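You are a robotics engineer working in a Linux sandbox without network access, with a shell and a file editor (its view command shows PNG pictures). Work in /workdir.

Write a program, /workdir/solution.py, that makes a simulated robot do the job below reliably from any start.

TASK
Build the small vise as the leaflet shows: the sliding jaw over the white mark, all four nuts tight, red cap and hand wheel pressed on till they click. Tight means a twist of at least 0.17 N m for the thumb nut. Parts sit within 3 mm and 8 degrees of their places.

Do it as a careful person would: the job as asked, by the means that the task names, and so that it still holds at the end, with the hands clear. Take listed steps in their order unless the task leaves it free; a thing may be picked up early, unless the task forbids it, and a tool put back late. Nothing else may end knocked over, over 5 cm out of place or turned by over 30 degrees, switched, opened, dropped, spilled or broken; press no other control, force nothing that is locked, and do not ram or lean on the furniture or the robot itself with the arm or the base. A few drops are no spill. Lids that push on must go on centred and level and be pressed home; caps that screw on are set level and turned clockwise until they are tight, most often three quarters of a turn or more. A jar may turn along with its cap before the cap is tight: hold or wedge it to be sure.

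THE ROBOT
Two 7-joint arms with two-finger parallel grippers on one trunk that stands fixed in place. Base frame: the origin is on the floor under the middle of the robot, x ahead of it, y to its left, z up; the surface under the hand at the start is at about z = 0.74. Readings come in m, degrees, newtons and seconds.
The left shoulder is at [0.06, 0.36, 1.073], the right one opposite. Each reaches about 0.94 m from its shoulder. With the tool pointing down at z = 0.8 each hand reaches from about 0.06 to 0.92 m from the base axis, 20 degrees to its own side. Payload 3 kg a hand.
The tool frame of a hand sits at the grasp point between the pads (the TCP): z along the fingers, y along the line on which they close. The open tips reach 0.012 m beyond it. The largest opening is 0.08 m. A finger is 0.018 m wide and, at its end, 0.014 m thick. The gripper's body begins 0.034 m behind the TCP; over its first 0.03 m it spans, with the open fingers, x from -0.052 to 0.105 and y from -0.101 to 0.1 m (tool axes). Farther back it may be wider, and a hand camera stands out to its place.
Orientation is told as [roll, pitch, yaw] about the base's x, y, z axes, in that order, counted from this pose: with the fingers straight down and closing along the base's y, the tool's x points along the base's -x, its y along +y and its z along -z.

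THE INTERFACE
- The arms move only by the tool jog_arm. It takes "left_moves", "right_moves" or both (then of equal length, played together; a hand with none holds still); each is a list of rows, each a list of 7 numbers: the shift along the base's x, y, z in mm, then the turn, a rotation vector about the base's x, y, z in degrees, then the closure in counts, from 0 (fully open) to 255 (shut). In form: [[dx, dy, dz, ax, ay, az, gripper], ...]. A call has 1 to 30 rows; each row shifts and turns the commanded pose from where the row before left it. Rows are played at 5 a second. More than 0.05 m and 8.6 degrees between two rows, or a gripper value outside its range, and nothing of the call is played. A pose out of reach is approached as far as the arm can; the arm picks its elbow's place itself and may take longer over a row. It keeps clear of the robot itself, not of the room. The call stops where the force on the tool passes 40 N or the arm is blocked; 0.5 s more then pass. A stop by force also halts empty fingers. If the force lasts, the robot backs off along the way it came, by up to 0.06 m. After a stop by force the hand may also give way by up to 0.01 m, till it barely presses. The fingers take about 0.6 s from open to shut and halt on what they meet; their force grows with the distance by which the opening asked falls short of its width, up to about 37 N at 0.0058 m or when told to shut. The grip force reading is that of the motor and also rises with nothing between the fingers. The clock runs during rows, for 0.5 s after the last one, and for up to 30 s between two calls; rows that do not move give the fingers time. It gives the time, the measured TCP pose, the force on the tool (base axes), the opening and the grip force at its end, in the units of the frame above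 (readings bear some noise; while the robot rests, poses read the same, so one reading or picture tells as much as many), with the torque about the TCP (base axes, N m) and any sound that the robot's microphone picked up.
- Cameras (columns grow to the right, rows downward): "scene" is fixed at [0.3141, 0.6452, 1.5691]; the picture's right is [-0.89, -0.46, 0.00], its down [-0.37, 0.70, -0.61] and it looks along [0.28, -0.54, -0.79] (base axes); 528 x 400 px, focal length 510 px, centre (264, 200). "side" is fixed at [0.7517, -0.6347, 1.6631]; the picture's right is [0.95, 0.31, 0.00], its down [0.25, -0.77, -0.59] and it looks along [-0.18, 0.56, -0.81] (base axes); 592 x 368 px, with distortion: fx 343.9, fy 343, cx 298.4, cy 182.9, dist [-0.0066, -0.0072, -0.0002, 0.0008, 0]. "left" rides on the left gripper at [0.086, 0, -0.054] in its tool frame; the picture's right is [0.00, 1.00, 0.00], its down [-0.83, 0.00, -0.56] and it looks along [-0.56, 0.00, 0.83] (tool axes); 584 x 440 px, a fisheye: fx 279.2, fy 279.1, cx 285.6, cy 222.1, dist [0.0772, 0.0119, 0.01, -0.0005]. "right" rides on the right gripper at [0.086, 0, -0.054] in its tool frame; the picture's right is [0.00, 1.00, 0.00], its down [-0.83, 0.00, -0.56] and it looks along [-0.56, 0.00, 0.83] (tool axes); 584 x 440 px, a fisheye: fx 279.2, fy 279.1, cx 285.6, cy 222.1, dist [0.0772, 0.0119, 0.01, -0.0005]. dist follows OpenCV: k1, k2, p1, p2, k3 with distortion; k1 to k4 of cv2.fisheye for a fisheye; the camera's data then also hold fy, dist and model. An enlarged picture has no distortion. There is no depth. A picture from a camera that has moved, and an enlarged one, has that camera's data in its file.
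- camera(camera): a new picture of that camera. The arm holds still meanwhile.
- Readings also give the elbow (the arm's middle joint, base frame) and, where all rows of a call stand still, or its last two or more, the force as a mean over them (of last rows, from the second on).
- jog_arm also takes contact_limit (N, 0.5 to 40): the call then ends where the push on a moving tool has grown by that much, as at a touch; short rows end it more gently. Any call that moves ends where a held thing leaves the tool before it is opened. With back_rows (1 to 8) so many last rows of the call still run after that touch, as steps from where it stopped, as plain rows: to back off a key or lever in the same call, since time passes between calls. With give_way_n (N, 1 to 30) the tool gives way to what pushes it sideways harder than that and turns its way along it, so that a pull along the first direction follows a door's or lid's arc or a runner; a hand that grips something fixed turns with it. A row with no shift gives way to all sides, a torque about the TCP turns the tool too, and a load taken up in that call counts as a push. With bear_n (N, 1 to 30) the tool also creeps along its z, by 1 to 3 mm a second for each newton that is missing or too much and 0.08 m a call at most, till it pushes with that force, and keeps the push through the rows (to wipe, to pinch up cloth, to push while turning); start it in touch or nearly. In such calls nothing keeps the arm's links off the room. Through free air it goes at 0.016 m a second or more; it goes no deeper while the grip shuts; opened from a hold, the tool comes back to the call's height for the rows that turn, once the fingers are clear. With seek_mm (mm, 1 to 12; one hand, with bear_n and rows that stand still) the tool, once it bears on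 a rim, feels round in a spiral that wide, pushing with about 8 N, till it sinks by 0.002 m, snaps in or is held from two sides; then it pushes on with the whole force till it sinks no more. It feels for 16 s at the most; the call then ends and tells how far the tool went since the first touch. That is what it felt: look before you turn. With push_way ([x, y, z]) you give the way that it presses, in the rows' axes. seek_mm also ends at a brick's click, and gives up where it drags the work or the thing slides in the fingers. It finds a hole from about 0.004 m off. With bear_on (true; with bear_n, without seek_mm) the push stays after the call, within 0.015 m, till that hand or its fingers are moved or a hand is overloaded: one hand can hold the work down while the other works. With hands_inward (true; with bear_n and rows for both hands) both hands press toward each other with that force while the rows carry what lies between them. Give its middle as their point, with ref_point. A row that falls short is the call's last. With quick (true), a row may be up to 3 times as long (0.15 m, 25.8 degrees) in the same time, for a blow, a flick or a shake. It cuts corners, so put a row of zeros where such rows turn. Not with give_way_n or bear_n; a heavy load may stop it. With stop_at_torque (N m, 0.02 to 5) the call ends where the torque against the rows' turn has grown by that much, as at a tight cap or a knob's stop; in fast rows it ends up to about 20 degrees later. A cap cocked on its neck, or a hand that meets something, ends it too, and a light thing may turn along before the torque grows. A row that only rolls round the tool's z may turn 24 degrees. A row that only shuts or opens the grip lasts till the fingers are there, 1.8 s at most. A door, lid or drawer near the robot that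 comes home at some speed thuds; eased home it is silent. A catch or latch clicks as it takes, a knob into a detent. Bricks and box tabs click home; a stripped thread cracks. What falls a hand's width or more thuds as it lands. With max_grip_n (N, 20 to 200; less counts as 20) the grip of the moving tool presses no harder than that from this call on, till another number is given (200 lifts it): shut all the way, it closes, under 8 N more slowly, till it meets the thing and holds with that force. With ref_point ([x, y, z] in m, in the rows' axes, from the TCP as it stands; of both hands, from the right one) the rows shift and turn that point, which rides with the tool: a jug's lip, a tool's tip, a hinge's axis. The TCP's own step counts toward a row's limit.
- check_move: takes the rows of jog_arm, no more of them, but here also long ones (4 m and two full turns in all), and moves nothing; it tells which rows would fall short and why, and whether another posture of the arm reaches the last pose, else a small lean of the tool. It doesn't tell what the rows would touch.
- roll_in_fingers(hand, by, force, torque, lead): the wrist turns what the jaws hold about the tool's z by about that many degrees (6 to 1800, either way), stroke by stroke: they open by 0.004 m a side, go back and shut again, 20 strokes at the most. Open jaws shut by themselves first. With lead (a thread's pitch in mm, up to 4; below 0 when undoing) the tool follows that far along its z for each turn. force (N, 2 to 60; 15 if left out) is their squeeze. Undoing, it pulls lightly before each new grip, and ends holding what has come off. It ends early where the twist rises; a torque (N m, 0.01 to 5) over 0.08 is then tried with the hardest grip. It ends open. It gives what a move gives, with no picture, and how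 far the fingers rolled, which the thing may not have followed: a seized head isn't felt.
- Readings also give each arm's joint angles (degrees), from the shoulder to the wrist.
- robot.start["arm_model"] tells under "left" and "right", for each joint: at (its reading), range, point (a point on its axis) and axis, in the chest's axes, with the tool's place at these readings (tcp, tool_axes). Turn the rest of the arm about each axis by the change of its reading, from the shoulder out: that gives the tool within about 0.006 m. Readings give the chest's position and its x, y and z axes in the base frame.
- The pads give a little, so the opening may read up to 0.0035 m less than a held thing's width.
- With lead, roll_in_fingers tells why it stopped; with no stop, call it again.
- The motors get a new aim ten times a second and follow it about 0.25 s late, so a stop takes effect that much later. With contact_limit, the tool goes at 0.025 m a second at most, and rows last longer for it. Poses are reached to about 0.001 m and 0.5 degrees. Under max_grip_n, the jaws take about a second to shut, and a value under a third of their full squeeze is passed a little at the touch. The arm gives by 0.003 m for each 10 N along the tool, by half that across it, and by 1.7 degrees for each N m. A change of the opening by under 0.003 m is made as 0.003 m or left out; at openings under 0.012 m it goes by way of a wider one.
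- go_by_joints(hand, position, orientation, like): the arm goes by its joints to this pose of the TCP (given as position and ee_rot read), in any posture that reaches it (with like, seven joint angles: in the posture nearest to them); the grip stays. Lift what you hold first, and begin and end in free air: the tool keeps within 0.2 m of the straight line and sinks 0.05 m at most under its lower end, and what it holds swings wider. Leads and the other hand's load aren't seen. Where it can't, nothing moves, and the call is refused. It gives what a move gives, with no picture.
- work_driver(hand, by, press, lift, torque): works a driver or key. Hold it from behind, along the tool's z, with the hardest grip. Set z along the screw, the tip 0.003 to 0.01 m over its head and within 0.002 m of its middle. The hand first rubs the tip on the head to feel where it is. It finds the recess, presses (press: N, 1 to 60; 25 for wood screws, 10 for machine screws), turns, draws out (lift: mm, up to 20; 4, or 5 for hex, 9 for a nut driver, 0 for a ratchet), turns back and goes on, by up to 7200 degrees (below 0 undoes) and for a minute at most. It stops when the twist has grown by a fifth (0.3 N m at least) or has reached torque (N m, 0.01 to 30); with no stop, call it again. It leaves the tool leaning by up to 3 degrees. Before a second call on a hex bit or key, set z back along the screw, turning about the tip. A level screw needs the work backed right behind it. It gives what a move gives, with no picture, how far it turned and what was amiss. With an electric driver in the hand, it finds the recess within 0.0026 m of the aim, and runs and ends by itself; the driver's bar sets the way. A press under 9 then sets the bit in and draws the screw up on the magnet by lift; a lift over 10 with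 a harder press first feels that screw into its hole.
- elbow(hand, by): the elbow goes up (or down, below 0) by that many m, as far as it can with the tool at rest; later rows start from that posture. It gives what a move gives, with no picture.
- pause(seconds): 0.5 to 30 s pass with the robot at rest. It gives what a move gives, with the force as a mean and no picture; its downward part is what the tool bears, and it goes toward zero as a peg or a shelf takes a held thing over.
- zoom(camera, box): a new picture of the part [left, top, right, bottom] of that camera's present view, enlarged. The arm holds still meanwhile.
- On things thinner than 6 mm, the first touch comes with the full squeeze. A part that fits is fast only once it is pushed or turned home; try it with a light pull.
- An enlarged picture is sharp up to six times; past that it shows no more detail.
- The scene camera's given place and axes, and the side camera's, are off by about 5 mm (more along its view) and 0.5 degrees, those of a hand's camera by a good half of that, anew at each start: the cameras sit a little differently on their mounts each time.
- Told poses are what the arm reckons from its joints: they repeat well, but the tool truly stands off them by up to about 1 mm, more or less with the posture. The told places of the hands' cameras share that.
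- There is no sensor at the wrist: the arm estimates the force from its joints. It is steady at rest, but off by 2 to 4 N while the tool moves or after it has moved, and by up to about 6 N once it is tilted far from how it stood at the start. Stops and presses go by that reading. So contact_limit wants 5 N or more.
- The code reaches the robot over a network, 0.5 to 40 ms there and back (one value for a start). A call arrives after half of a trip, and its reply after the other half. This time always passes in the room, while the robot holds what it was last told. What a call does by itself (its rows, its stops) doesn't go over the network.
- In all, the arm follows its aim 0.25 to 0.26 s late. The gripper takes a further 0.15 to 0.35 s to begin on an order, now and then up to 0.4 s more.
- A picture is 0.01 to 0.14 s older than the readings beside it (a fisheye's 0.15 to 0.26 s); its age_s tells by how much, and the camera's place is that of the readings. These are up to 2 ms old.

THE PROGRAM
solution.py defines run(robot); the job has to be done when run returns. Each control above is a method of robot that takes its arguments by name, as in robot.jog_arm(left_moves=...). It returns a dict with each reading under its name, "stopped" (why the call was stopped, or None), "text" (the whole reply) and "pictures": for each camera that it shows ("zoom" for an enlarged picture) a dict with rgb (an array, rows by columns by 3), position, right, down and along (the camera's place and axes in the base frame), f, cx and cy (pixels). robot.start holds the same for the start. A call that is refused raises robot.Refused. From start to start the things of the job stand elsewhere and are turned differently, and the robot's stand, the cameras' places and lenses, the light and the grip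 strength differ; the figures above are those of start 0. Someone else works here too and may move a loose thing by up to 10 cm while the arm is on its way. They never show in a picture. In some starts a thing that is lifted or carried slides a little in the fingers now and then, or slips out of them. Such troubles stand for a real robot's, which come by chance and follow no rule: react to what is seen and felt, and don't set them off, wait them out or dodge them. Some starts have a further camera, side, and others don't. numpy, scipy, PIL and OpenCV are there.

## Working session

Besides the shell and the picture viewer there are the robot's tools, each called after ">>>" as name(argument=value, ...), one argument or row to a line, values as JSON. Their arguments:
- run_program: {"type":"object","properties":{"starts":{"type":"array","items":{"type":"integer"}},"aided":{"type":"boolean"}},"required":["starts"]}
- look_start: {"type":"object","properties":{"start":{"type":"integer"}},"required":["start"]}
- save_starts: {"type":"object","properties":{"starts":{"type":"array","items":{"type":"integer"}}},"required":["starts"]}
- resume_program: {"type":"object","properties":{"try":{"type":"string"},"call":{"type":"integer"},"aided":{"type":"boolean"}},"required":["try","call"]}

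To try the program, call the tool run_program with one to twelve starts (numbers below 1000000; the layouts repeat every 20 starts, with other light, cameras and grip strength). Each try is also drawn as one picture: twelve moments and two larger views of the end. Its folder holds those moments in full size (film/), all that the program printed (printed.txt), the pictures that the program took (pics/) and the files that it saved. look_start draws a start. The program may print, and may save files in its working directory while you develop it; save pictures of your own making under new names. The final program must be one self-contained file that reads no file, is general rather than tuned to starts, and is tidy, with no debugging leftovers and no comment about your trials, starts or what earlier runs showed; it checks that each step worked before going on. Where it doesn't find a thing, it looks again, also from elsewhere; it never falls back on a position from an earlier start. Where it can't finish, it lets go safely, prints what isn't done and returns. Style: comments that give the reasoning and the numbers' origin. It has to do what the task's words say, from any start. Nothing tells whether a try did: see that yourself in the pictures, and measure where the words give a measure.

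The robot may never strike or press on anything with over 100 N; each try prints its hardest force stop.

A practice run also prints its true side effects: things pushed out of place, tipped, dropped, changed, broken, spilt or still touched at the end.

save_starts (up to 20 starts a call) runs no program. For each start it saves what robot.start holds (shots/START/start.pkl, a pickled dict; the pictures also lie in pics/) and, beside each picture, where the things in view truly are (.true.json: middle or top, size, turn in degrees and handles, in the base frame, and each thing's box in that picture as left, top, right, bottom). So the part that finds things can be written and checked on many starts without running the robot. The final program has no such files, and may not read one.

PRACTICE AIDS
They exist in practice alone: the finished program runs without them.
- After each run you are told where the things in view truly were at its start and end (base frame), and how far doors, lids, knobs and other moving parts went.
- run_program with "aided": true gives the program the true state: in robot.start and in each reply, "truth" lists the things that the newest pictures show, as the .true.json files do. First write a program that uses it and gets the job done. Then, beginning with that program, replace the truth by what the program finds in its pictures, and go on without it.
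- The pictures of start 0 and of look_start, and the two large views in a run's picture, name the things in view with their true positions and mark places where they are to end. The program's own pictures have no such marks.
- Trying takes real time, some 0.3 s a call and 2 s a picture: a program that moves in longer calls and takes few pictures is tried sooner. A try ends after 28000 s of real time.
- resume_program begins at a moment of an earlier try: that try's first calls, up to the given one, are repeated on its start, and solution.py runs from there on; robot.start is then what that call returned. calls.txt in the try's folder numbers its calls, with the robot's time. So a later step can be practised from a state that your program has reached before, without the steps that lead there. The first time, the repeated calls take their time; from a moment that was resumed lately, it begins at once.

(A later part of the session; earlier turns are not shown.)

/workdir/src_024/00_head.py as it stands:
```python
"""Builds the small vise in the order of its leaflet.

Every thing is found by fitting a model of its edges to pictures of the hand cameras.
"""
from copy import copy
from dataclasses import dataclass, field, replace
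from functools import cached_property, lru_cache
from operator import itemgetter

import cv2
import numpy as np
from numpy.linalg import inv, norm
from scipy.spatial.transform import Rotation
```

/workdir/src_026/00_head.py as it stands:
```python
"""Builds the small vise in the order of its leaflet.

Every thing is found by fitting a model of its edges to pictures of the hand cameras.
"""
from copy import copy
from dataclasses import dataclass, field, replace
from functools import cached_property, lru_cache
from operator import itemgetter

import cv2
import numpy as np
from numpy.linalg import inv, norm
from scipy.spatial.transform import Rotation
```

```bash
cd /workdir; ls src; wc -l src/*
```

```text
00_head.py
10_geometry.py
20_shapes.py
30_vision.py
40_arm.py
50_scene.py
60_plan.py
70_job.py
    19 src/00_head.py
   253 src/10_geometry.py
   147 src/20_shapes.py
   211 src/30_vision.py
   209 src/40_arm.py
   361 src/50_scene.py
   394 src/60_plan.py
   491 src/70_job.py
  2085 total
```

```bash
cd /workdir; cat src/00_head.py src/40_arm.py
```

```text
"""Builds the small vise in the order of its leaflet.

The order: spindle, fixed jaw, keep, four nuts, saddle at the white mark, sliding jaw, red cap, two faces, wheel.

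Every thing is found by fitting a model of its edges to pictures of the hand cameras: first in a survey of the
table, then from close by before it is taken, and again in the hand, in one picture with its seat, so that the
errors of arm and camera cancel. A part that lies the wrong way up, or out of reach of the hand that has to fit
it, is put down and taken anew. A step counts as done only when a picture, the twist or the click shows it;
after any trouble the hands are freed, the table is surveyed again from other places, and the step is repeated.
"""
from copy import copy
from dataclasses import dataclass, field, replace
from functools import cached_property, lru_cache
from operator import itemgetter

import cv2
import numpy as np
from numpy.linalg import inv, norm
from scipy.spatial.transform import Rotation
# ---------------------------------------------------------------------------------------------
# The arms.
# ---------------------------------------------------------------------------------------------

DOWN = np.diag([-1.0, 1.0, -1.0])      # the tool's axes at roll, pitch and yaw 0
CAMERA = frame(turn(-34.17 * Y) @ turn(90 * Z), (86, 0, -54))     # in the tool frame, as the task tells it
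OPEN = 80.0


def tool_down(at, yaw):
    return frame(turn(yaw * Z) @ DOWN, at)


class Arm:
    """One arm with its gripper and camera. Rows count from the commanded pose, so that is kept as aim."""

    def __init__(self, robot, side):
        self.robot, self.side, self.sign = robot, side, 1 if side == "left" else -1
        self.chain = {name: np.array(value, float) for name, value in robot.start["arm_model"][side].items()}
        self.chest = frame(np.array(robot.start["chest axes"]).T, 1000 * np.array(robot.start["chest position"]))
        self.shoulder = place(self.chest, 1000 * self.chain["point"][0])
        self.lens = robot.start["pictures"][side]
        self.camera, self.grey, self.heard = CAMERA, np.ones(3), ""
        self.read(robot.start)
        self.aim, self.opening, self.settled = self.pose, self.gap, True

    def read(self, reply):
        def value(name):
            return np.array(reply[f"{self.side}_{name}"], float)

        rot = Rotation.from_euler("xyz", value("ee_rot"), degrees=True).as_matrix() @ DOWN
        self.pose = frame(rot, 1000 * value("position"))
        self.gap, self.force = 1000 * float(value("finger_gap")), value("wrist_force")
        self.torque = value("wrist_torque")  #DEBUG
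        self.joints, self.text = value("joint angles"), reply.get("text", "")
        self.stopped = reply.get("stopped") or "out of reach" in self.text
        self.heard += "".join(line for line in self.text.splitlines() if line.startswith("heard"))

    @property
    def holds(self):
        return self.opening == 0 and self.gap > 4 and "left the tool" not in self.text

    @property
    def twisted(self):
        return abs(self.joints[2]) > 60

    @property
    def clicked(self):
        return "snap" in self.heard or "click" in self.heard

    # --- poses and paths ---

    def wrist(self, poses):
        """The last joint's angle, which follows the tool's yaw from the arm's plane, and that plane's heading."""
        plane = heading(poses[..., :3, 3] - self.shoulder)
        return wrap(self.sign * (yaw_of(poses[..., :3, :3] @ DOWN) - plane) + 45) - 45, plane

    def radius(self, points):
        return norm((points - self.shoulder)[..., :2], axis=-1)

    def _split(self, pose):
        """A pose as place, lean and yaw; the yaw is counted the way that the last joint can turn."""
        wrist, plane = self.wrist(pose)
        if pose is self.aim:                   # by a twist of the elbow the hand can get round past that joint's end
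            wrist = self.joints[6] + wrap(wrist - self.joints[6])
        return np.r_[pose[:3, 3], turn_of(swing(-Z, pose[:3, 2])), plane + self.sign * wrist]

    def strain(self, poses):
        """How far elbow and forearm must twist for each pose (degrees); infinite where it is out of reach.

        Damped least squares on the robot's own arm model, with every joint 4 degrees short of its ends."""
        chain, goals = self.chain, inv(self.chest) @ np.array(poses)
        low, high = (chain["range"] + (4, -4)).T
        wrists, planes = self.wrist(np.array(poses))
        joints = np.c_[-self.sign * planes, np.tile([10, 0, 125, 0, 50], (len(goals), 1)), wrists].clip(low, high)
        loose = np.ones_like(joints)
        for _ in range(24):
            rot, at, axes, points = np.tile(np.eye(3), (len(goals), 1, 1)), np.zeros((len(goals), 3)), [], []
            for k in range(7):
                axes.append(rot @ unit(chain["axis"][k]))
                points.append(rot @ chain["point"][k] + at)
                step = turn(axes[k] * (joints[:, k:k + 1] - chain["at"][k]))
                rot, at = step @ rot, np.einsum("nij,nj->ni", step, at - points[k]) + points[k]
            tcp = rot @ chain["tcp"] + at
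            miss = np.c_[3 * (goals[:, :3, 3] / 1000 - tcp),            # 1 m counts as 3 radians
                         np.radians(turn_of(goals[:, :3, :3] @ chain["tool_axes"] @ rot.transpose(0, 2, 1)))]
            slopes = np.stack([np.c_[3 * np.cross(a, tcp - p), a] for a, p in zip(axes, points)], 2) * loose[:, None]
            pull = np.linalg.solve(slopes @ slopes.transpose(0, 2, 1) + 0.002 * np.eye(6), miss[..., None])
            wanted = joints + np.degrees(slopes.transpose(0, 2, 1) @ pull)[..., 0].clip(-20, 20)
            joints = wanted.clip(low, high)
            loose = np.where(wanted == joints, 1, 0.1)
        reached = (norm(miss, axis=1) < 0.004) & (np.abs(wrists + 45) < 158)
        return np.where(reached, np.abs(joints[:, 2]) + 0.3 * np.abs(joints[:, 4]), np.inf)

    def path(self, start, goals, step=40.0):
        """Poses for rows from start through the goals. The hand turns the way that its last joint allows."""
        poses = []
        for goal in goals:
            a, b = self._split(start), self._split(goal)
            turning = norm(b[3:6] - a[3:6]) + abs(b[6] - a[6])
            count = int(np.ceil(max(norm(b[:3] - a[:3]) / step, turning / min(8.3, step), 1e-6)))
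            for s in a + np.arange(1, count + 1)[:, None] / count * (b - a):
                poses.append(frame(turn(s[3:6]) @ turn(s[6] * Z) @ DOWN, s[:3]))
            start = goal
        return poses

    def arc(self, start, goal):
        """Poses from start to goal that lead round the shoulder, since the hand can't come near it."""
        poses = np.array([start, *self.path(start, [goal], 25)])
        radii = self.radius(poses[:, :3, 3])
        outward = unit((poses[:, :3, 3] - self.shoulder) * (1, 1, 0))
        return moved(poses, np.maximum(min(radii[0], radii[-1], 420) - radii, 0)[:, None] * outward)

    def drawn_in(self, pose, by):
        """The pose that much nearer to the shoulder, if it is far enough out for that."""
        outward = unit((pose[:3, 3] - self.shoulder) * (1, 1, 0))
        return moved(pose, -np.clip(self.radius(pose[:3, 3]) - 420, 0, by) * outward)

    def _rows(self, poses):
        grip = float(np.clip(255 * (1 - self.opening / OPEN), 0, 255))
        return [[*(b[:3, 3] - a[:3, 3]).tolist(), *turn_of(b[:3, :3] @ a[:3, :3].T).tolist(), grip]
                for a, b in zip([self.aim] + poses, poses)]

    # --- moving ---

    def play(self, poses, **options):
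        """Plays rows through the poses. False if the robot stopped them."""
        for k in range(0, len(poses), 30):
            self.read(self.robot.jog_arm(**{f"{self.side}_moves": self._rows(poses[k:k + 30])}, **options))
            self.settled = False
            self.aim = poses[k:k + 30][-1]
            if self.stopped or "bear_n" in options:
                self.aim = self.pose
            if self.stopped:
                return False
        return True

    def go(self, *goals, step=40.0, **options):
        return self.play(self.path(self.aim, goals, step), **options)

    def wait(self):
        """The arm lags by 0.25 s and a picture by as much again."""
        self.read(self.robot.pause(seconds=0.5))

    def rest(self):
        """Lets the arm settle. Counting on from where it truly stands makes up for what it fell short."""
        if not self.settled:
            self.wait()
            self.aim, self.settled = self.pose, True

    def grip(self, opening, **options):
        self.opening = opening
        self.play([self.aim], **options)

    def roll(self, **options):
        """Gives the degrees that the fingers rolled."""
        self.read(self.robot.roll_in_fingers(hand=self.side, **options))
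        self.aim, self.opening, self.settled = self.pose, self.gap, False
        return abs(float(self.text.split("fingers rolled:")[1].split()[0]))

    def untwist(self, goal):
        """Goes to goal with the elbow back over the forearm; once swung aside, it stays so and costs reach."""
        wrist, plane = self.wrist(goal)
        try:
            self.read(self.robot.go_by_joints(
                hand=self.side, position=(goal[:3, 3] / 1000).tolist(),
                orientation=Rotation.from_matrix(goal[:3, :3] @ DOWN).as_euler("xyz", degrees=True).tolist(),
                like=[float(-self.sign * plane), -20, 0, 143, 0, 55, float(wrist)]))
            self.aim, self.settled = self.pose, False
        except self.robot.Refused:
            pass
        log('  untwist', self.twisted, self.text.split('joint angles')[1 + (self.sign < 0)][:60])  #DEBUG

    # --- looking ---

    def _zoom(self, box):
        reply = self.robot.zoom(camera=self.side, box=[int(v) for v in box])
        return View(reply["pictures"]["zoom"], self.pose @ self.camera, self.pose, self.gap, self.grey)

    def overlook(self):
        """Six enlarged pictures that cover the fisheye's view above the fingers."""
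        self.rest()
        columns = self.lens["rgb"].shape[1] // 2 + np.array([-165, 0, 165])
        return [self._zoom(np.r_[middle - 90, middle + 90]) for middle in grid(columns, (90, 250))]

    def look(self, points):
        """An enlarged picture of the part of the fisheye's view that holds these points."""
        self.rest()
        local = unplace(self.pose @ self.camera, np.reshape(points, (-1, 3)))
        theta = np.arccos(unit(local)[:, 2:])
        bent = theta * np.polyval([*self.lens["dist"][::-1], 1], theta ** 2)
        size = np.array(self.lens["rgb"].shape[1::-1])
        uv = np.clip(unit(local[:, :2]) * bent * self.lens["f"] + (self.lens["cx"], self.lens["cy"]), 0, size)
        half = np.maximum(np.ptp(uv, axis=0) / 2, size[0] / 12)       # it is sharp up to six times
        middle = np.clip((uv.min(0) + uv.max(0)) / 2, half, size - half)
        return self._zoom(np.r_[middle - half, middle + half])

    def calibrate(self):
        """Finds how the camera truly sits (some mm and 0.3 degrees off) from where it sees the fingers."""
        lines = finger_edges(self.gap)
        view = self.look(place(self.pose, grid((-15, 15), (-50, 50), (-20, 15))))
        view.tool = None
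        guesses = [moved(self.pose, by) for by in grid(*[np.arange(-12, 13, 3.0)] * 3)]
        fits = [fit(lines, pose, [view], reach=2, slack=(4, 4, 4, 0.5, 0.5, 0.5), pivot=view.pose)
                for pose in search(lines, guesses, [view], grid(*[(-1, 0, 1)] * 3), 1.2, 5)]
        pose, share = max(fits, key=second)
        self.camera = inv(pose) @ view.pose
        self.grey = view.rgb[-90:-20, 100:-100].mean((0, 1))       # the hand's body serves as a grey card
        return share
```

```bash
cd /workdir; cat src/60_plan.py
```

```text
# ---------------------------------------------------------------------------------------------
# Planning: which hand takes a part how, and whether it has to be put down and taken anew.
# ---------------------------------------------------------------------------------------------

SPREAD = 5.0         # the fingers come and go at least this much wider than the part
HOVER = 70.0         # so far beyond the tool, a thing is in the middle of the hand camera's view
RISE = 35.0          # at full speed a held part comes no nearer to where it will touch; it may have slid out
PITCHES = np.arange(-180, 180, 10)
PARKED = np.array([420, 520, 1100])        # where the left hand is out of the way; the right one opposite


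@dataclass(eq=False)
class Pinch:
    """A way to hold a part, in its own frame. The hand may pitch about the line on which the fingers close."""
    centre: tuple                # where the middle of the pads goes
    across: np.ndarray
    width: float
    backs: tuple                 # by how much they may stay behind that; the deepest grip is the safest
    fitting: float = -1          # up to which pitch the part can be fitted so
    above: tuple = (0, 0, 1)     # where the hand is at pitch 0
    costs: tuple = (0, 0)        # for the two ways round


def jaw_pinches(back, front):
    """One finger goes into the T-slot. The other pinches are for setting a fallen jaw up."""
    return [Pinch(((back + front - 8) / 2, 0, 21), X, front - 8 - back, (0, 6), 30),
            Pinch(((back + front) / 2, 0, 12), X, front - back, (6, 14, 22)),
            Pinch((2, 0, 15), Z, 30, (0, 8, 16), above=(1, 0, 0))]


PINCHES = {
    BED: [Pinch((0, y, 29), Y, 20, (0,), 20) for y in (-32, 32)],
    # The spindle is best held at its balance point, with its collar in view.
    SPINDLE: [Pinch((0, 0, z), X, 12, (0, 2), 20, (0, 1, 0), (3 + abs(z + 55) / 10, abs(z + 55) / 10))
              for z in (-38, -55, -75, -95)],
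    FIXED_JAW: jaw_pinches(-16, 26),
    SLIDING_JAW: jaw_pinches(-22, 28),
    KEEP: [Pinch((0, 0, 10.5), X, 32, (0, 3, 8), 30), Pinch((0, 0, 7), Z, 14, (0, 8), above=(1, 0, 0))],
    SADDLE: [Pinch((0, 0, 53), turn(a * Z) @ X, 12, (0,), 20) for a in range(0, 180, 45)] +
            [Pinch((0, 0, 26), Y, 43, (0, 6)), Pinch((0, 0, 28), X, 26, (0, 6))],
    # A face sinks into its slot, so it is held by its top: across its thickness, or by its ends beside the cap.
    FACE: [Pinch((6, 0, 24), X, 12, (0, -5), 0), Pinch((5, 0, 24), Y, 56, (0, -5), 0, costs=(2, 2)),
           *[Pinch((x, 0, 12), Y, width, (3, 6, 9)) for x, width in ((11, 46), (4, 46), (1, 56))]],
    NUT: [Pinch((0, 0, 10), X, 24, (0.6, 3, 6), 0, costs=(0,)), Pinch((0, 0, 5), X, 24, (1, 4, 7), costs=(0,)),
          Pinch((0, 0, 7.5), Z, 15, (3,), above=(0, 1, 0), costs=(0,))],
    CAP: [Pinch((0, 0, 6.5), X, 22, (5, 6.5), 0, costs=(0,)), Pinch((0, 0, 9), X, 22, (5, 8), costs=(0,)),
          Pinch((0, 0, 7), Z, 14, (3,), above=(0, 1, 0), costs=(0,))],
    WHEEL: [Pinch((0, 0, 19), X, 53, (-3, 3), 20, (0, 1, 0)), Pinch((0, 0, 16), X, 53, (3, 6), above=(0, 1, 0))],
}


class Holds:
    """All holds of a kind, as arrays over its pinches' variants and PITCHES: the tool's pose in the part's
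    frame, the width, the cost (infinite if the hand doesn't fit), and whether the part can be fitted so."""

    def __init__(self, kind):
        rows = []
        for pinch in PINCHES[kind]:
            for side, cost in zip((1, -1), pinch.costs):
                y, z = side * pinch.across, -np.array(pinch.above, float)
                pads = np.array([frame(np.c_[np.cross(y, z), y, z] @ turn(a * Y), pinch.centre) for a in PITCHES])
                for back in pinch.backs:
                    tools = pads @ shift(z=-3 - back)                  # their middle lies 3 beyond the tool's point
                    rows.append((tools, np.full(len(tools), pinch.width), np.abs(PITCHES) <= pinch.fitting,
                                 cost + abs(back - pinch.backs[0]) / 3 + self._cost(kind.shape, tools, pinch.width)))
        self.tools, self.widths, self.fitting, self.costs = map(np.array, zip(*rows))

    @staticmethod
    def _cost(shape, tools, width):
        """Little contact with the pads costs; the rest of the hand has to stay clear of the part."""
        pads = [grid(np.arange(-8, 9, 2), [k * (width / 2 - 1)], np.arange(-5, 12, 2)) for k in (-1, 1)]
        contact = np.min([np.sum(shape.distance(place_each(tools, pad)) < 0, 1) for pad in pads], 0)
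        clear = hand_shape(width + 2).distance(place_each(inv(tools), shape.skin)).min(1) > 0
        return np.where(clear & (contact >= 5), 12 / (contact + 1), np.inf)


holds_of = lru_cache(maxsize=None)(Holds)


@dataclass(eq=False)
class Step:
    """One part of the leaflet's order, and where it goes in its host."""
    kind: Kind
    host: Kind
    pose: np.ndarray
    depth: float                 # from the first possible touch to its seat
    short: float = 0.0           # the hand lets go, or begins to turn, so far before the seat
    spread: float = SPREAD
    way: tuple = (0, 0, -1)      # in the host's frame

    def target(self, scene, back=0.0):
        """Where the part goes, and the way it goes there, in the base frame."""
        host = self.host_in(scene).pose
        way = host[:3, :3] @ self.way
        return moved(host @ self.pose, -back * way), way

    def host_in(self, scene):
        return next(thing for thing in scene.bed + scene.built if thing.kind is self.host)

    def miss(self, scene, thing):
        return norm(thing.middle - place(self.target(scene)[0], thing.shape.middle))

    def judge(self, scene, view, others):
        """Gives the part's pose as the view shows it on its way into the seat, and whether it sits there."""
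        shape, seat = self.kind.shape, self.target(scene)[0]
        pivot = self.host_in(scene).pose @ frame(None, place(self.pose, shape.middle))
        play = 4 if self.kind is SADDLE else 1                         # nothing guides the saddle along the spindle
        home, share = fit(shape, seat, [view], others, 2, (play, 1, 0.4, 0.5, 0.5, 3), pivot)
        shifts = grid(np.arange(-play, play + 1), (-1, 0, 1), np.arange(3, self.depth + 4)) @ pivot[:3, :3].T
        tilts = [pivot @ frame(turn(tilt)) @ inv(pivot) @ seat for tilt in grid((0, -4, 4), (0, -4, 4), [0])]
        stuck, rival = max((fit(shape, pose, [view], others, 2, (play, 1, 3, 3, 3, 3), pivot)
                            for pose in search(shape, tilts, [view], shifts, 1.5, 3)), key=second)
        # One picture tells a height only to some 3 mm; a part that catches on its way stays far higher.
        high = unplace(pivot, place(stuck, shape.middle))[2] > 3.5 and share < self.kind.doubt * rival
        off = unplace(pivot, place(home, shape.middle))
        askew = self.kind.twins is not SPINS and abs(yaw_of(home[:3, :3] @ seat[:3, :3].T)) > 5
        log('   check', off, round(yaw_of(home[:3, :3] @ seat[:3, :3].T), 1), round(share, 2), 'rival', unplace(pivot, place(stuck, shape.middle)), round(rival, 2))  #DEBUG
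        return stuck if high else home, share > 0.6 * self.kind.enough and norm(off) < 2.3 and not (high or askew)


LYING = np.c_[Y, Z, X]           # a round part's axis along the bed
STEPS = [
    Step(SPINDLE, BED, frame(LYING, (83.6, 0, SEAT + 6)), 16, spread=2.5),     # the channel just takes the fingers
    Step(FIXED_JAW, BED, shift(-STUD_X, 0, WAYS), 37),
    Step(KEEP, BED, shift(STUD_X, 0, WAYS), 21),
    *[Step(NUT, BED, shift(x, y, WAYS + thick), 7, 5.7)
      for x, thick in ((-STUD_X, 30), (STUD_X, 14)) for y in (-STUD_Y, STUD_Y)],
    Step(SADDLE, BED, shift(MARK, 0, RIDE), 25),
    Step(SLIDING_JAW, SADDLE, frame(turn(180 * Z), (0, 0, WAYS - RIDE)), 40),
    Step(CAP, SADDLE, shift(0, 0, WAYS + 30 - RIDE), 10, 1.3),
    Step(FACE, FIXED_JAW, shift(18.7, 0, 6), 24, 11),                          # it drops the rest by itself
    Step(FACE, SLIDING_JAW, shift(20.7, 0, 6), 24, 11),
    Step(WHEEL, BED, frame(LYING, (119.8, 0, SEAT + 6)), 12, 2, way=(-1, 0, 0)),
]


@dataclass(eq=False)
class Move:
    """A part is taken with the tool at pick and let go with the tool at put: in its seat, or to be taken anew."""
    cost: float
    arm: Arm
    hold: np.ndarray
    width: float
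    pick: np.ndarray
    put: np.ndarray
    final: bool
    thing: Thing = None


class Planner:
    def __init__(self, scene, arms):
        self.scene, self.arms = scene, arms
        self.avoided = []                                              # tool poses that failed
        self.barred = []                                               # places that an arm didn't reach

    def effort(self, arm, tools):
        """What speaks against these poses of an arm's tool: its lean, a stretched or crossed arm, a turned wrist."""
        wrists, planes = arm.wrist(tools)
        radii = arm.radius(tools[..., :3, 3])
        costs = (np.degrees(np.arccos(np.clip(-tools[..., 2, 2], -1, 1))) / 25 + np.maximum(radii - 740, 0) / 30
                 + np.maximum(-arm.sign * planes - 45, 0) / 8 + np.abs(wrists + 20) / 150)
        failures = sum(np.abs((tools - tool) * (50, 50, 50, 1)).max((-1, -2)) < 10 for tool in self.avoided)
        costs += np.where(failures > 1, np.inf, 3 * failures)          # once may be chance, twice is not
        for who, at in self.barred:
            costs[(who is arm) & (norm(tools[..., :2, 3] - at[:2], axis=-1) < 100)] = np.inf
        apart = norm(((tools @ shift(z=-150))[..., :3, 3] - PARKED * (1, -arm.sign, 1))[..., :2], axis=-1)
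        return np.where((radii < 950) & (apart > 260), costs, np.inf)  # clear of the other hand, each being 200 wide

    def crowding(self, opening, tools, without, least):
        """What it costs that things are near the hand; infinite with less room than least."""
        room, cloth = self.scene.room(hand_shape(opening), tools, without, least + 0.1)
        costs = np.where(room > least, np.maximum(10 - cloth, 0) / 8, np.inf)
        # The ground's height is well known, so the tips may come near it: the room is judged a little higher.
        if (room > least).any():
            raised = moved(tools[room > least], 3.5 * Z)
            costs[room > least] += 0.6 * (5 - self.scene.room(hand_shape(opening), raised, without)[0])
        return costs

    def table(self, kind, pose, usable, without=(), step=None, margin=0.0):
        """For each arm and hold, the cost of having the part at pose, and the tool's pose for that.
        With a step, it is fitted there. margin is reach to spare."""
        holds = holds_of(kind)
        tools = pose @ np.array(kind.twins) @ holds.tools[:, :, None]
        upright = tools[..., 2, 2] < -0.47                             # leaning 62 degrees at most
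        usable = (usable & np.isfinite(holds.costs))[..., None] & upright
        crowding = np.full(usable.shape, np.inf)
        before = moved(tools, (step.short - step.depth - 14) * step.target(self.scene)[1] if step else 25 * Z)
        for width in np.unique(holds.widths[usable.any(2)]):
            these = usable & (holds.widths == width)[..., None]
            spread, least = (step.spread, 0) if step else (SPREAD, 0.6)
            crowding[these] = self.crowding(width + spread, tools[these], without, least)
            if step and kind is WHEEL:                                 # it alone comes from the side
                crowding[these] += self.crowding(width, before[these], without, 0)
        if step and kind is NUT:
            crowding[:] = crowding.max(2, keepdims=True)               # the hand turns all round there
        costs = np.array([crowding + self.effort(arm, tools) for arm in self.arms])
        for arm, cost in zip(self.arms, costs):
            outward = margin * unit((pose[:3, 3] - arm.shoulder) * (1, 1, 0))
            for poses in (moved(tools, outward), moved(before, outward),
                          tools @ shift(z=-HOVER), moved(before, RISE * Z)):
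                if np.isfinite(cost).any():
                    cost[np.isfinite(cost)] += arm.strain(poses[np.isfinite(cost)]) / 80
        variants, pitches = np.indices(holds.costs.shape)
        return costs.min(3), tools[variants, pitches, costs.argmin(3)]

    def fitting(self, step, without=(), margin=0.0):
        """The table for a step's seat. The part's own way in must be free too: the wheel passes lower than a board."""
        scene = self.scene
        way = np.array([step.target(scene, back)[0] for back in (0, step.depth + 12)])
        free = scene.room(step.kind.shape, way, scene.bed + scene.built + scene.loose, 8)[0].min() > margin / 3
        usable = holds_of(step.kind).fitting & free
        return self.table(step.kind, step.target(scene, step.short)[0], usable, without, step, margin)

    def spots(self, thing):
        """A few free places to put the part down: away from the edge, in easy reach of both hands if possible."""
        scene, chart = self.scene, self.scene.chart
        points = grid(np.arange(330, 800, 20), np.arange(-500, 500, 20), [TABLE])
        for point in points:
            point[2] = scene.level(point)
        inland = cv2.erode(np.uint8(chart.top & (scene.heights == 0)), np.ones((31, 31)))
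        free = np.where(chart.at(inland, points) > 0.9, 90.0, 0)
        for other in scene.solids(thing) + scene.leaflet:
            if other in scene.boards:                                  # well on a board or well beside it
                outside = np.abs(unplace(other.pose, points)[:, :2]) - other.shape.corners.max(0)[:2]
                free = np.minimum(free, np.abs(outside.max(1)) + 25)
            else:
                free = np.minimum(free, other.distance(points + 15 * Z))
        radii = np.array([arm.radius(points) for arm in self.arms])
        costs = (norm(points - thing.middle, axis=1) / 200 + np.maximum(np.abs(radii - 540) - 100, 0).sum(0) / 50
                 + np.maximum(thing.shape.radius + 70 - free, 0) / 15)
        costs[free < min(thing.shape.radius + 25, 85)] = np.inf
        chosen = []
        while len(chosen) < 3 and np.isfinite(costs.min()):
            chosen.append(points[costs.argmin()])
            costs[norm(points - chosen[-1], axis=1) < 110] = np.inf
        return chosen

    def has_place(self, thing, pose):
        """Whether nothing but the ground would be near the part at that pose."""
        return self.scene.room(thing.shape, moved(pose, 8 * Z)[None], [thing], 8)[0][0] > 6

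    def plan(self, things, step):
        """The first of the fewest moves that bring one of the things to its seat; None if there are none."""
        kind, holds = step.kind, holds_of(step.kind)

        def cheapest(picks, puts, final):
            costs = picks[0] + puts[0] + holds.costs
            k = np.unravel_index(costs.argmin(), costs.shape)
            return Move(costs[k], self.arms[k[0]], holds.tools[k[1:]], holds.widths[k[1:]],
                        picks[1][k], puts[1][k], final)

        def tilted(table):
            """A part may be let go up to 20 degrees off its rest; it falls into it."""
            costs = np.array([np.roll(table[0], k, 2) + k * k for k in range(-2, 3)])
            tools = np.array([np.roll(table[1], k, 2) for k in range(-2, 3)])
            return costs.min(0), tools[(costs.argmin(0), *np.indices(costs.shape[1:]))]

        @lru_cache(maxsize=None)
        def rests(thing):
            poses = [kind.resting(up, yaw, at)
                     for at in self.spots(thing) for up in kind.ups for yaw in kind.yaws(up, 45)]
            return [(-(pose @ np.array(kind.twins) @ holds.tools[:, :, None])[..., 2, 2].min(2),
                     lru_cache(maxsize=None)(lambda pose=pose: self.table(kind, pose, True, [thing])))
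                    for pose in poses if self.has_place(thing, pose)]

        def first_move(thing, picks, more):
            if more == 0:
                return cheapest(picks, fittings[thing], True)
            moves, taken = [], np.isfinite(picks[0] + holds.costs).any(0)
            for downward, table in rests(thing):
                # The tables take long, so rests are passed over for which the hand would have to lie flat.
                if (downward[taken] > 0.4).any() and (more > 1 or (downward[holds.fitting] > 0.5).any()):
                    move = cheapest(picks, tilted(table()), False)
                    if np.isfinite(move.cost):
                        move.cost += first_move(thing, table(), more - 1).cost
                    moves.append(move)
                    if sum(np.isfinite(move.cost) for move in moves) > 3 - more:
                        break
            return min(moves, key=lambda move: move.cost, default=Move(np.inf, *[None] * 6))

        fittings = {thing: self.fitting(step, [thing]) for thing in things}
        for more in range(4):
            if more < 2:
                picks = {thing: self.table(kind, thing.pose, holds.fitting | (more > 0), [thing]) for thing in things}
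            moves = [replace(first_move(thing, picks[thing], more), thing=thing) for thing in things
                     if np.isfinite(fittings[thing][0]).any()]
            if any(np.isfinite(move.cost) for move in moves):
                return min(moves, key=lambda move: move.cost)
        return None

    def grab(self, thing):
        """A move that brings a cramped part into the open, held wherever the fingers have room; else None."""
        skin, rows = place(thing.pose, thing.shape.surface(2)), []
        square = heading(min(thing.pose[:3, :3].T, key=lambda axis: abs(axis[2])))
        for yaw, pitch in grid(square + np.arange(0, 360, 15), (0, -25, 25)):
            tool = tool_down(thing.middle, yaw) @ frame(turn(pitch * Y))
            points = unplace(tool, skin)
            for x, z in grid(np.linspace(-0.9, 0.9, 9) * thing.shape.radius, np.arange(points[:, 2].min() - 7, 6, 3)):
                local = points - (x, 0, z)
                between = local[(np.abs(local[:, 0]) < 10.5) & (local[:, 2] < 12)]
                padded = between[(np.abs(between[:, 0]) < 7.5) & (np.abs(between[:, 2] - 2.5) < 7.5)]
                if len(padded) < 5 or between[:, 2].min() < -30:
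                    continue
                # The pads have to meet it first, at places that lie about opposite each other.
                low, high = between[:, 1].min(), between[:, 1].max()
                a, b = padded[padded[:, 1] < low + 0.5, ::2], padded[padded[:, 1] > high - 0.5, ::2]
                if len(a) and len(b) and 8 < high - low < OPEN - SPREAD:
                    skew = norm(np.maximum(np.maximum(a.min(0) - b.max(0), b.min(0) - a.max(0)), 0)) / (high - low)
                    if skew < 0.5:
                        cost = 8 * skew + (abs(x) + abs(z)) / 5
                        rows.append((cost, np.ceil(high - low), tool @ shift(x, (low + high) / 2, z)))
        if not rows:
            return None
        costs, widths, tools = map(np.array, zip(*rows))
        for width in np.unique(widths):
            costs[widths == width] += self.crowding(width + SPREAD, tools[widths == width], [thing], 0.6)
        moves = [Move(cost, arm, inv(thing.pose) @ tool, width, tool, None, False, thing) for arm in self.arms
                 for cost, width, tool in zip(costs + self.effort(arm, tools), widths, tools) if np.isfinite(cost)]
        spots = self.spots(thing)
        for move in sorted(moves, key=lambda move: move.cost)[:100]:
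            for at in spots:
                move.put = moved(move.pick, at - np.r_[thing.middle[:2], skin[:, 2].min()])
                if (np.isfinite(move.arm.strain([move.pick, move.pick @ shift(z=-HOVER), move.put])).all()
                        and self.has_place(thing, move.put @ inv(move.hold))):
                    return move
        return None

    def viewpoint(self, arm, thing, yaw, views):
        """A pose over the part, about at that yaw, from which it shows well and otherwise than in the views so far."""
        outward = unit((thing.middle - arm.shoulder) * (1, 1, 0))
        tries = grid((0, -60, 60, -120), np.arange(-180, 180, 30), (0, 50), (0, 25))
        tools = np.array([frame(turn(lean * np.cross(Z, outward)), thing.middle + by * outward)
                          @ tool_down((HOVER + 10 + up) * Z, yaw + a) for by, a, up, lean in tries])
        costs = np.abs(tries) @ (1 / 40, 1 / 180, 1 / 40, 1 / 25) + self.effort(arm, tools) + arm.strain(tools) / 80
        costs[self.scene.room(hand_shape(OPEN), tools, (), 15)[0] < 15] = np.inf
        skin = thing.skin()[::10]
        near = [other for other in self.scene.solids(thing) if other.distance(thing.middle[None]) < 80]
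        for k in np.flatnonzero(np.isfinite(costs)):
            eye = place(tools[k], arm.camera[:3, 3])
            local = unplace(tools[k] @ arm.camera, skin)
            hidden = [other.shape.hides(unplace(other.pose, skin), unplace(other.pose, eye), -1.0) for other in near]
            hidden.append(hand_shape(OPEN, False).hides(unplace(tools[k], skin), arm.camera[:3, 3], 0))
            hidden.append((np.abs(local[:, :2]) > (1.3, 0.85) * local[:, 2:]).any(1))      # beyond the picture's edges
            costs[k] += 8 * np.mean(np.any(hidden, 0))
            costs[k] += max(25 - angle(eye - thing.middle, Z), 0) / 5   # from straight above, its sides don't show
            costs[k] += sum(max(40 - angle(eye - thing.middle, view.eye - thing.middle), 0) / 5 for view in views)
        return tools[costs.argmin()] if np.isfinite(costs.min()) else None

    def handovers(self, pose, steps):
        """With the bed at pose, how many parts would have to change hands; infinite if one couldn't be fitted."""
        scene, count = copy(self.scene), 0
        scene.bed, scene.built, scene.loose = [Thing(BED.shape, pose, BED)], [], []
        # The leaflet's place is known only to some 15 mm.
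        scene.leaflet = [Thing(card.shape, card.pose @ shift(x=-15)) for card in scene.leaflet]
        for step in STEPS:
            scene.built.append(Thing(step.kind.shape, step.target(scene)[0], step.kind))
        parts = scene.built
        for step in steps[::-1]:                                       # the wheel is the hardest to get at
            scene.built = parts[:STEPS.index(step)]
            able = np.isfinite(Planner(scene, self.arms).fitting(step, margin=20)[0]).any((1, 2))
            if not able.any():
                return np.inf
            reached = [[arm.radius(thing.middle) < 780 for arm in self.arms]
                       for thing in self.scene.loose if thing.kind is step.kind]
            count += np.mean([not (able & arms).any() for arms in reached] or [0]) * (5 if step.kind is SPINDLE else 1)
        return count

    def drag(self, steps):
        """The move that slides the bed to where all parts can be fitted; None if it best stays where it is."""
        scene, bed, holds = self.scene, self.scene.bed[0], holds_of(BED)
        best, least = None, self.handovers(bed.pose, steps)
        picks = self.table(BED, bed.pose, holds.fitting, [bed])
        # Held by a wall, the bed turns only while it slides, by about a degree in 4 mm.
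        ways = grid(*[np.arange(-250, 251, 25)] * 2, np.arange(-45, 46, 15))
        ways = ways[4 * np.abs(ways[:, 2]) < norm(ways[:, :2], axis=1)]
        for effort, x, y, yaw in sorted((1 + norm(way[:2]) / 100 + abs(way[2]) / 20, *way) for way in ways):
            if effort >= least:
                break
            poses = np.array([moved(bed.pose @ frame(turn(s * yaw * Z)), (s * x, s * y, 0))
                              for s in np.linspace(0, 1, 9)])
            room, cloth = scene.room(BED.shape, moved(poses, 12 * Z), [bed, *scene.built], 12)
            if (room[1:] < min(room[0], 12) - 0.5).any() or cloth.min() < min(cloth[0], 0) or not (
                    scene.chart.at(scene.chart.top, place(poses[-1], 1.3 * BED.shape.corners)) > 0.9).all():
                continue
            puts = self.table(BED, poses[-1], holds.fitting, [bed, *scene.built])
            costs = picks[0] + puts[0] + holds.costs
            turns = [arm.wrist(a)[0] - arm.wrist(b)[0] for arm, a, b in zip(self.arms, picks[1], puts[1])]
            costs[np.abs(turns) > 120] = np.inf                        # the wrist would have to go the long way round
            k = np.unravel_index(costs.argmin(), costs.shape)
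            total = effort + self.handovers(poses[-1], steps) if np.isfinite(costs[k]) else np.inf
            if total < least:
                best = Move(total, self.arms[k[0]], holds.tools[k[1:]], 20, picks[1][k], puts[1][k], False, bed)
                least = total
        return best
```

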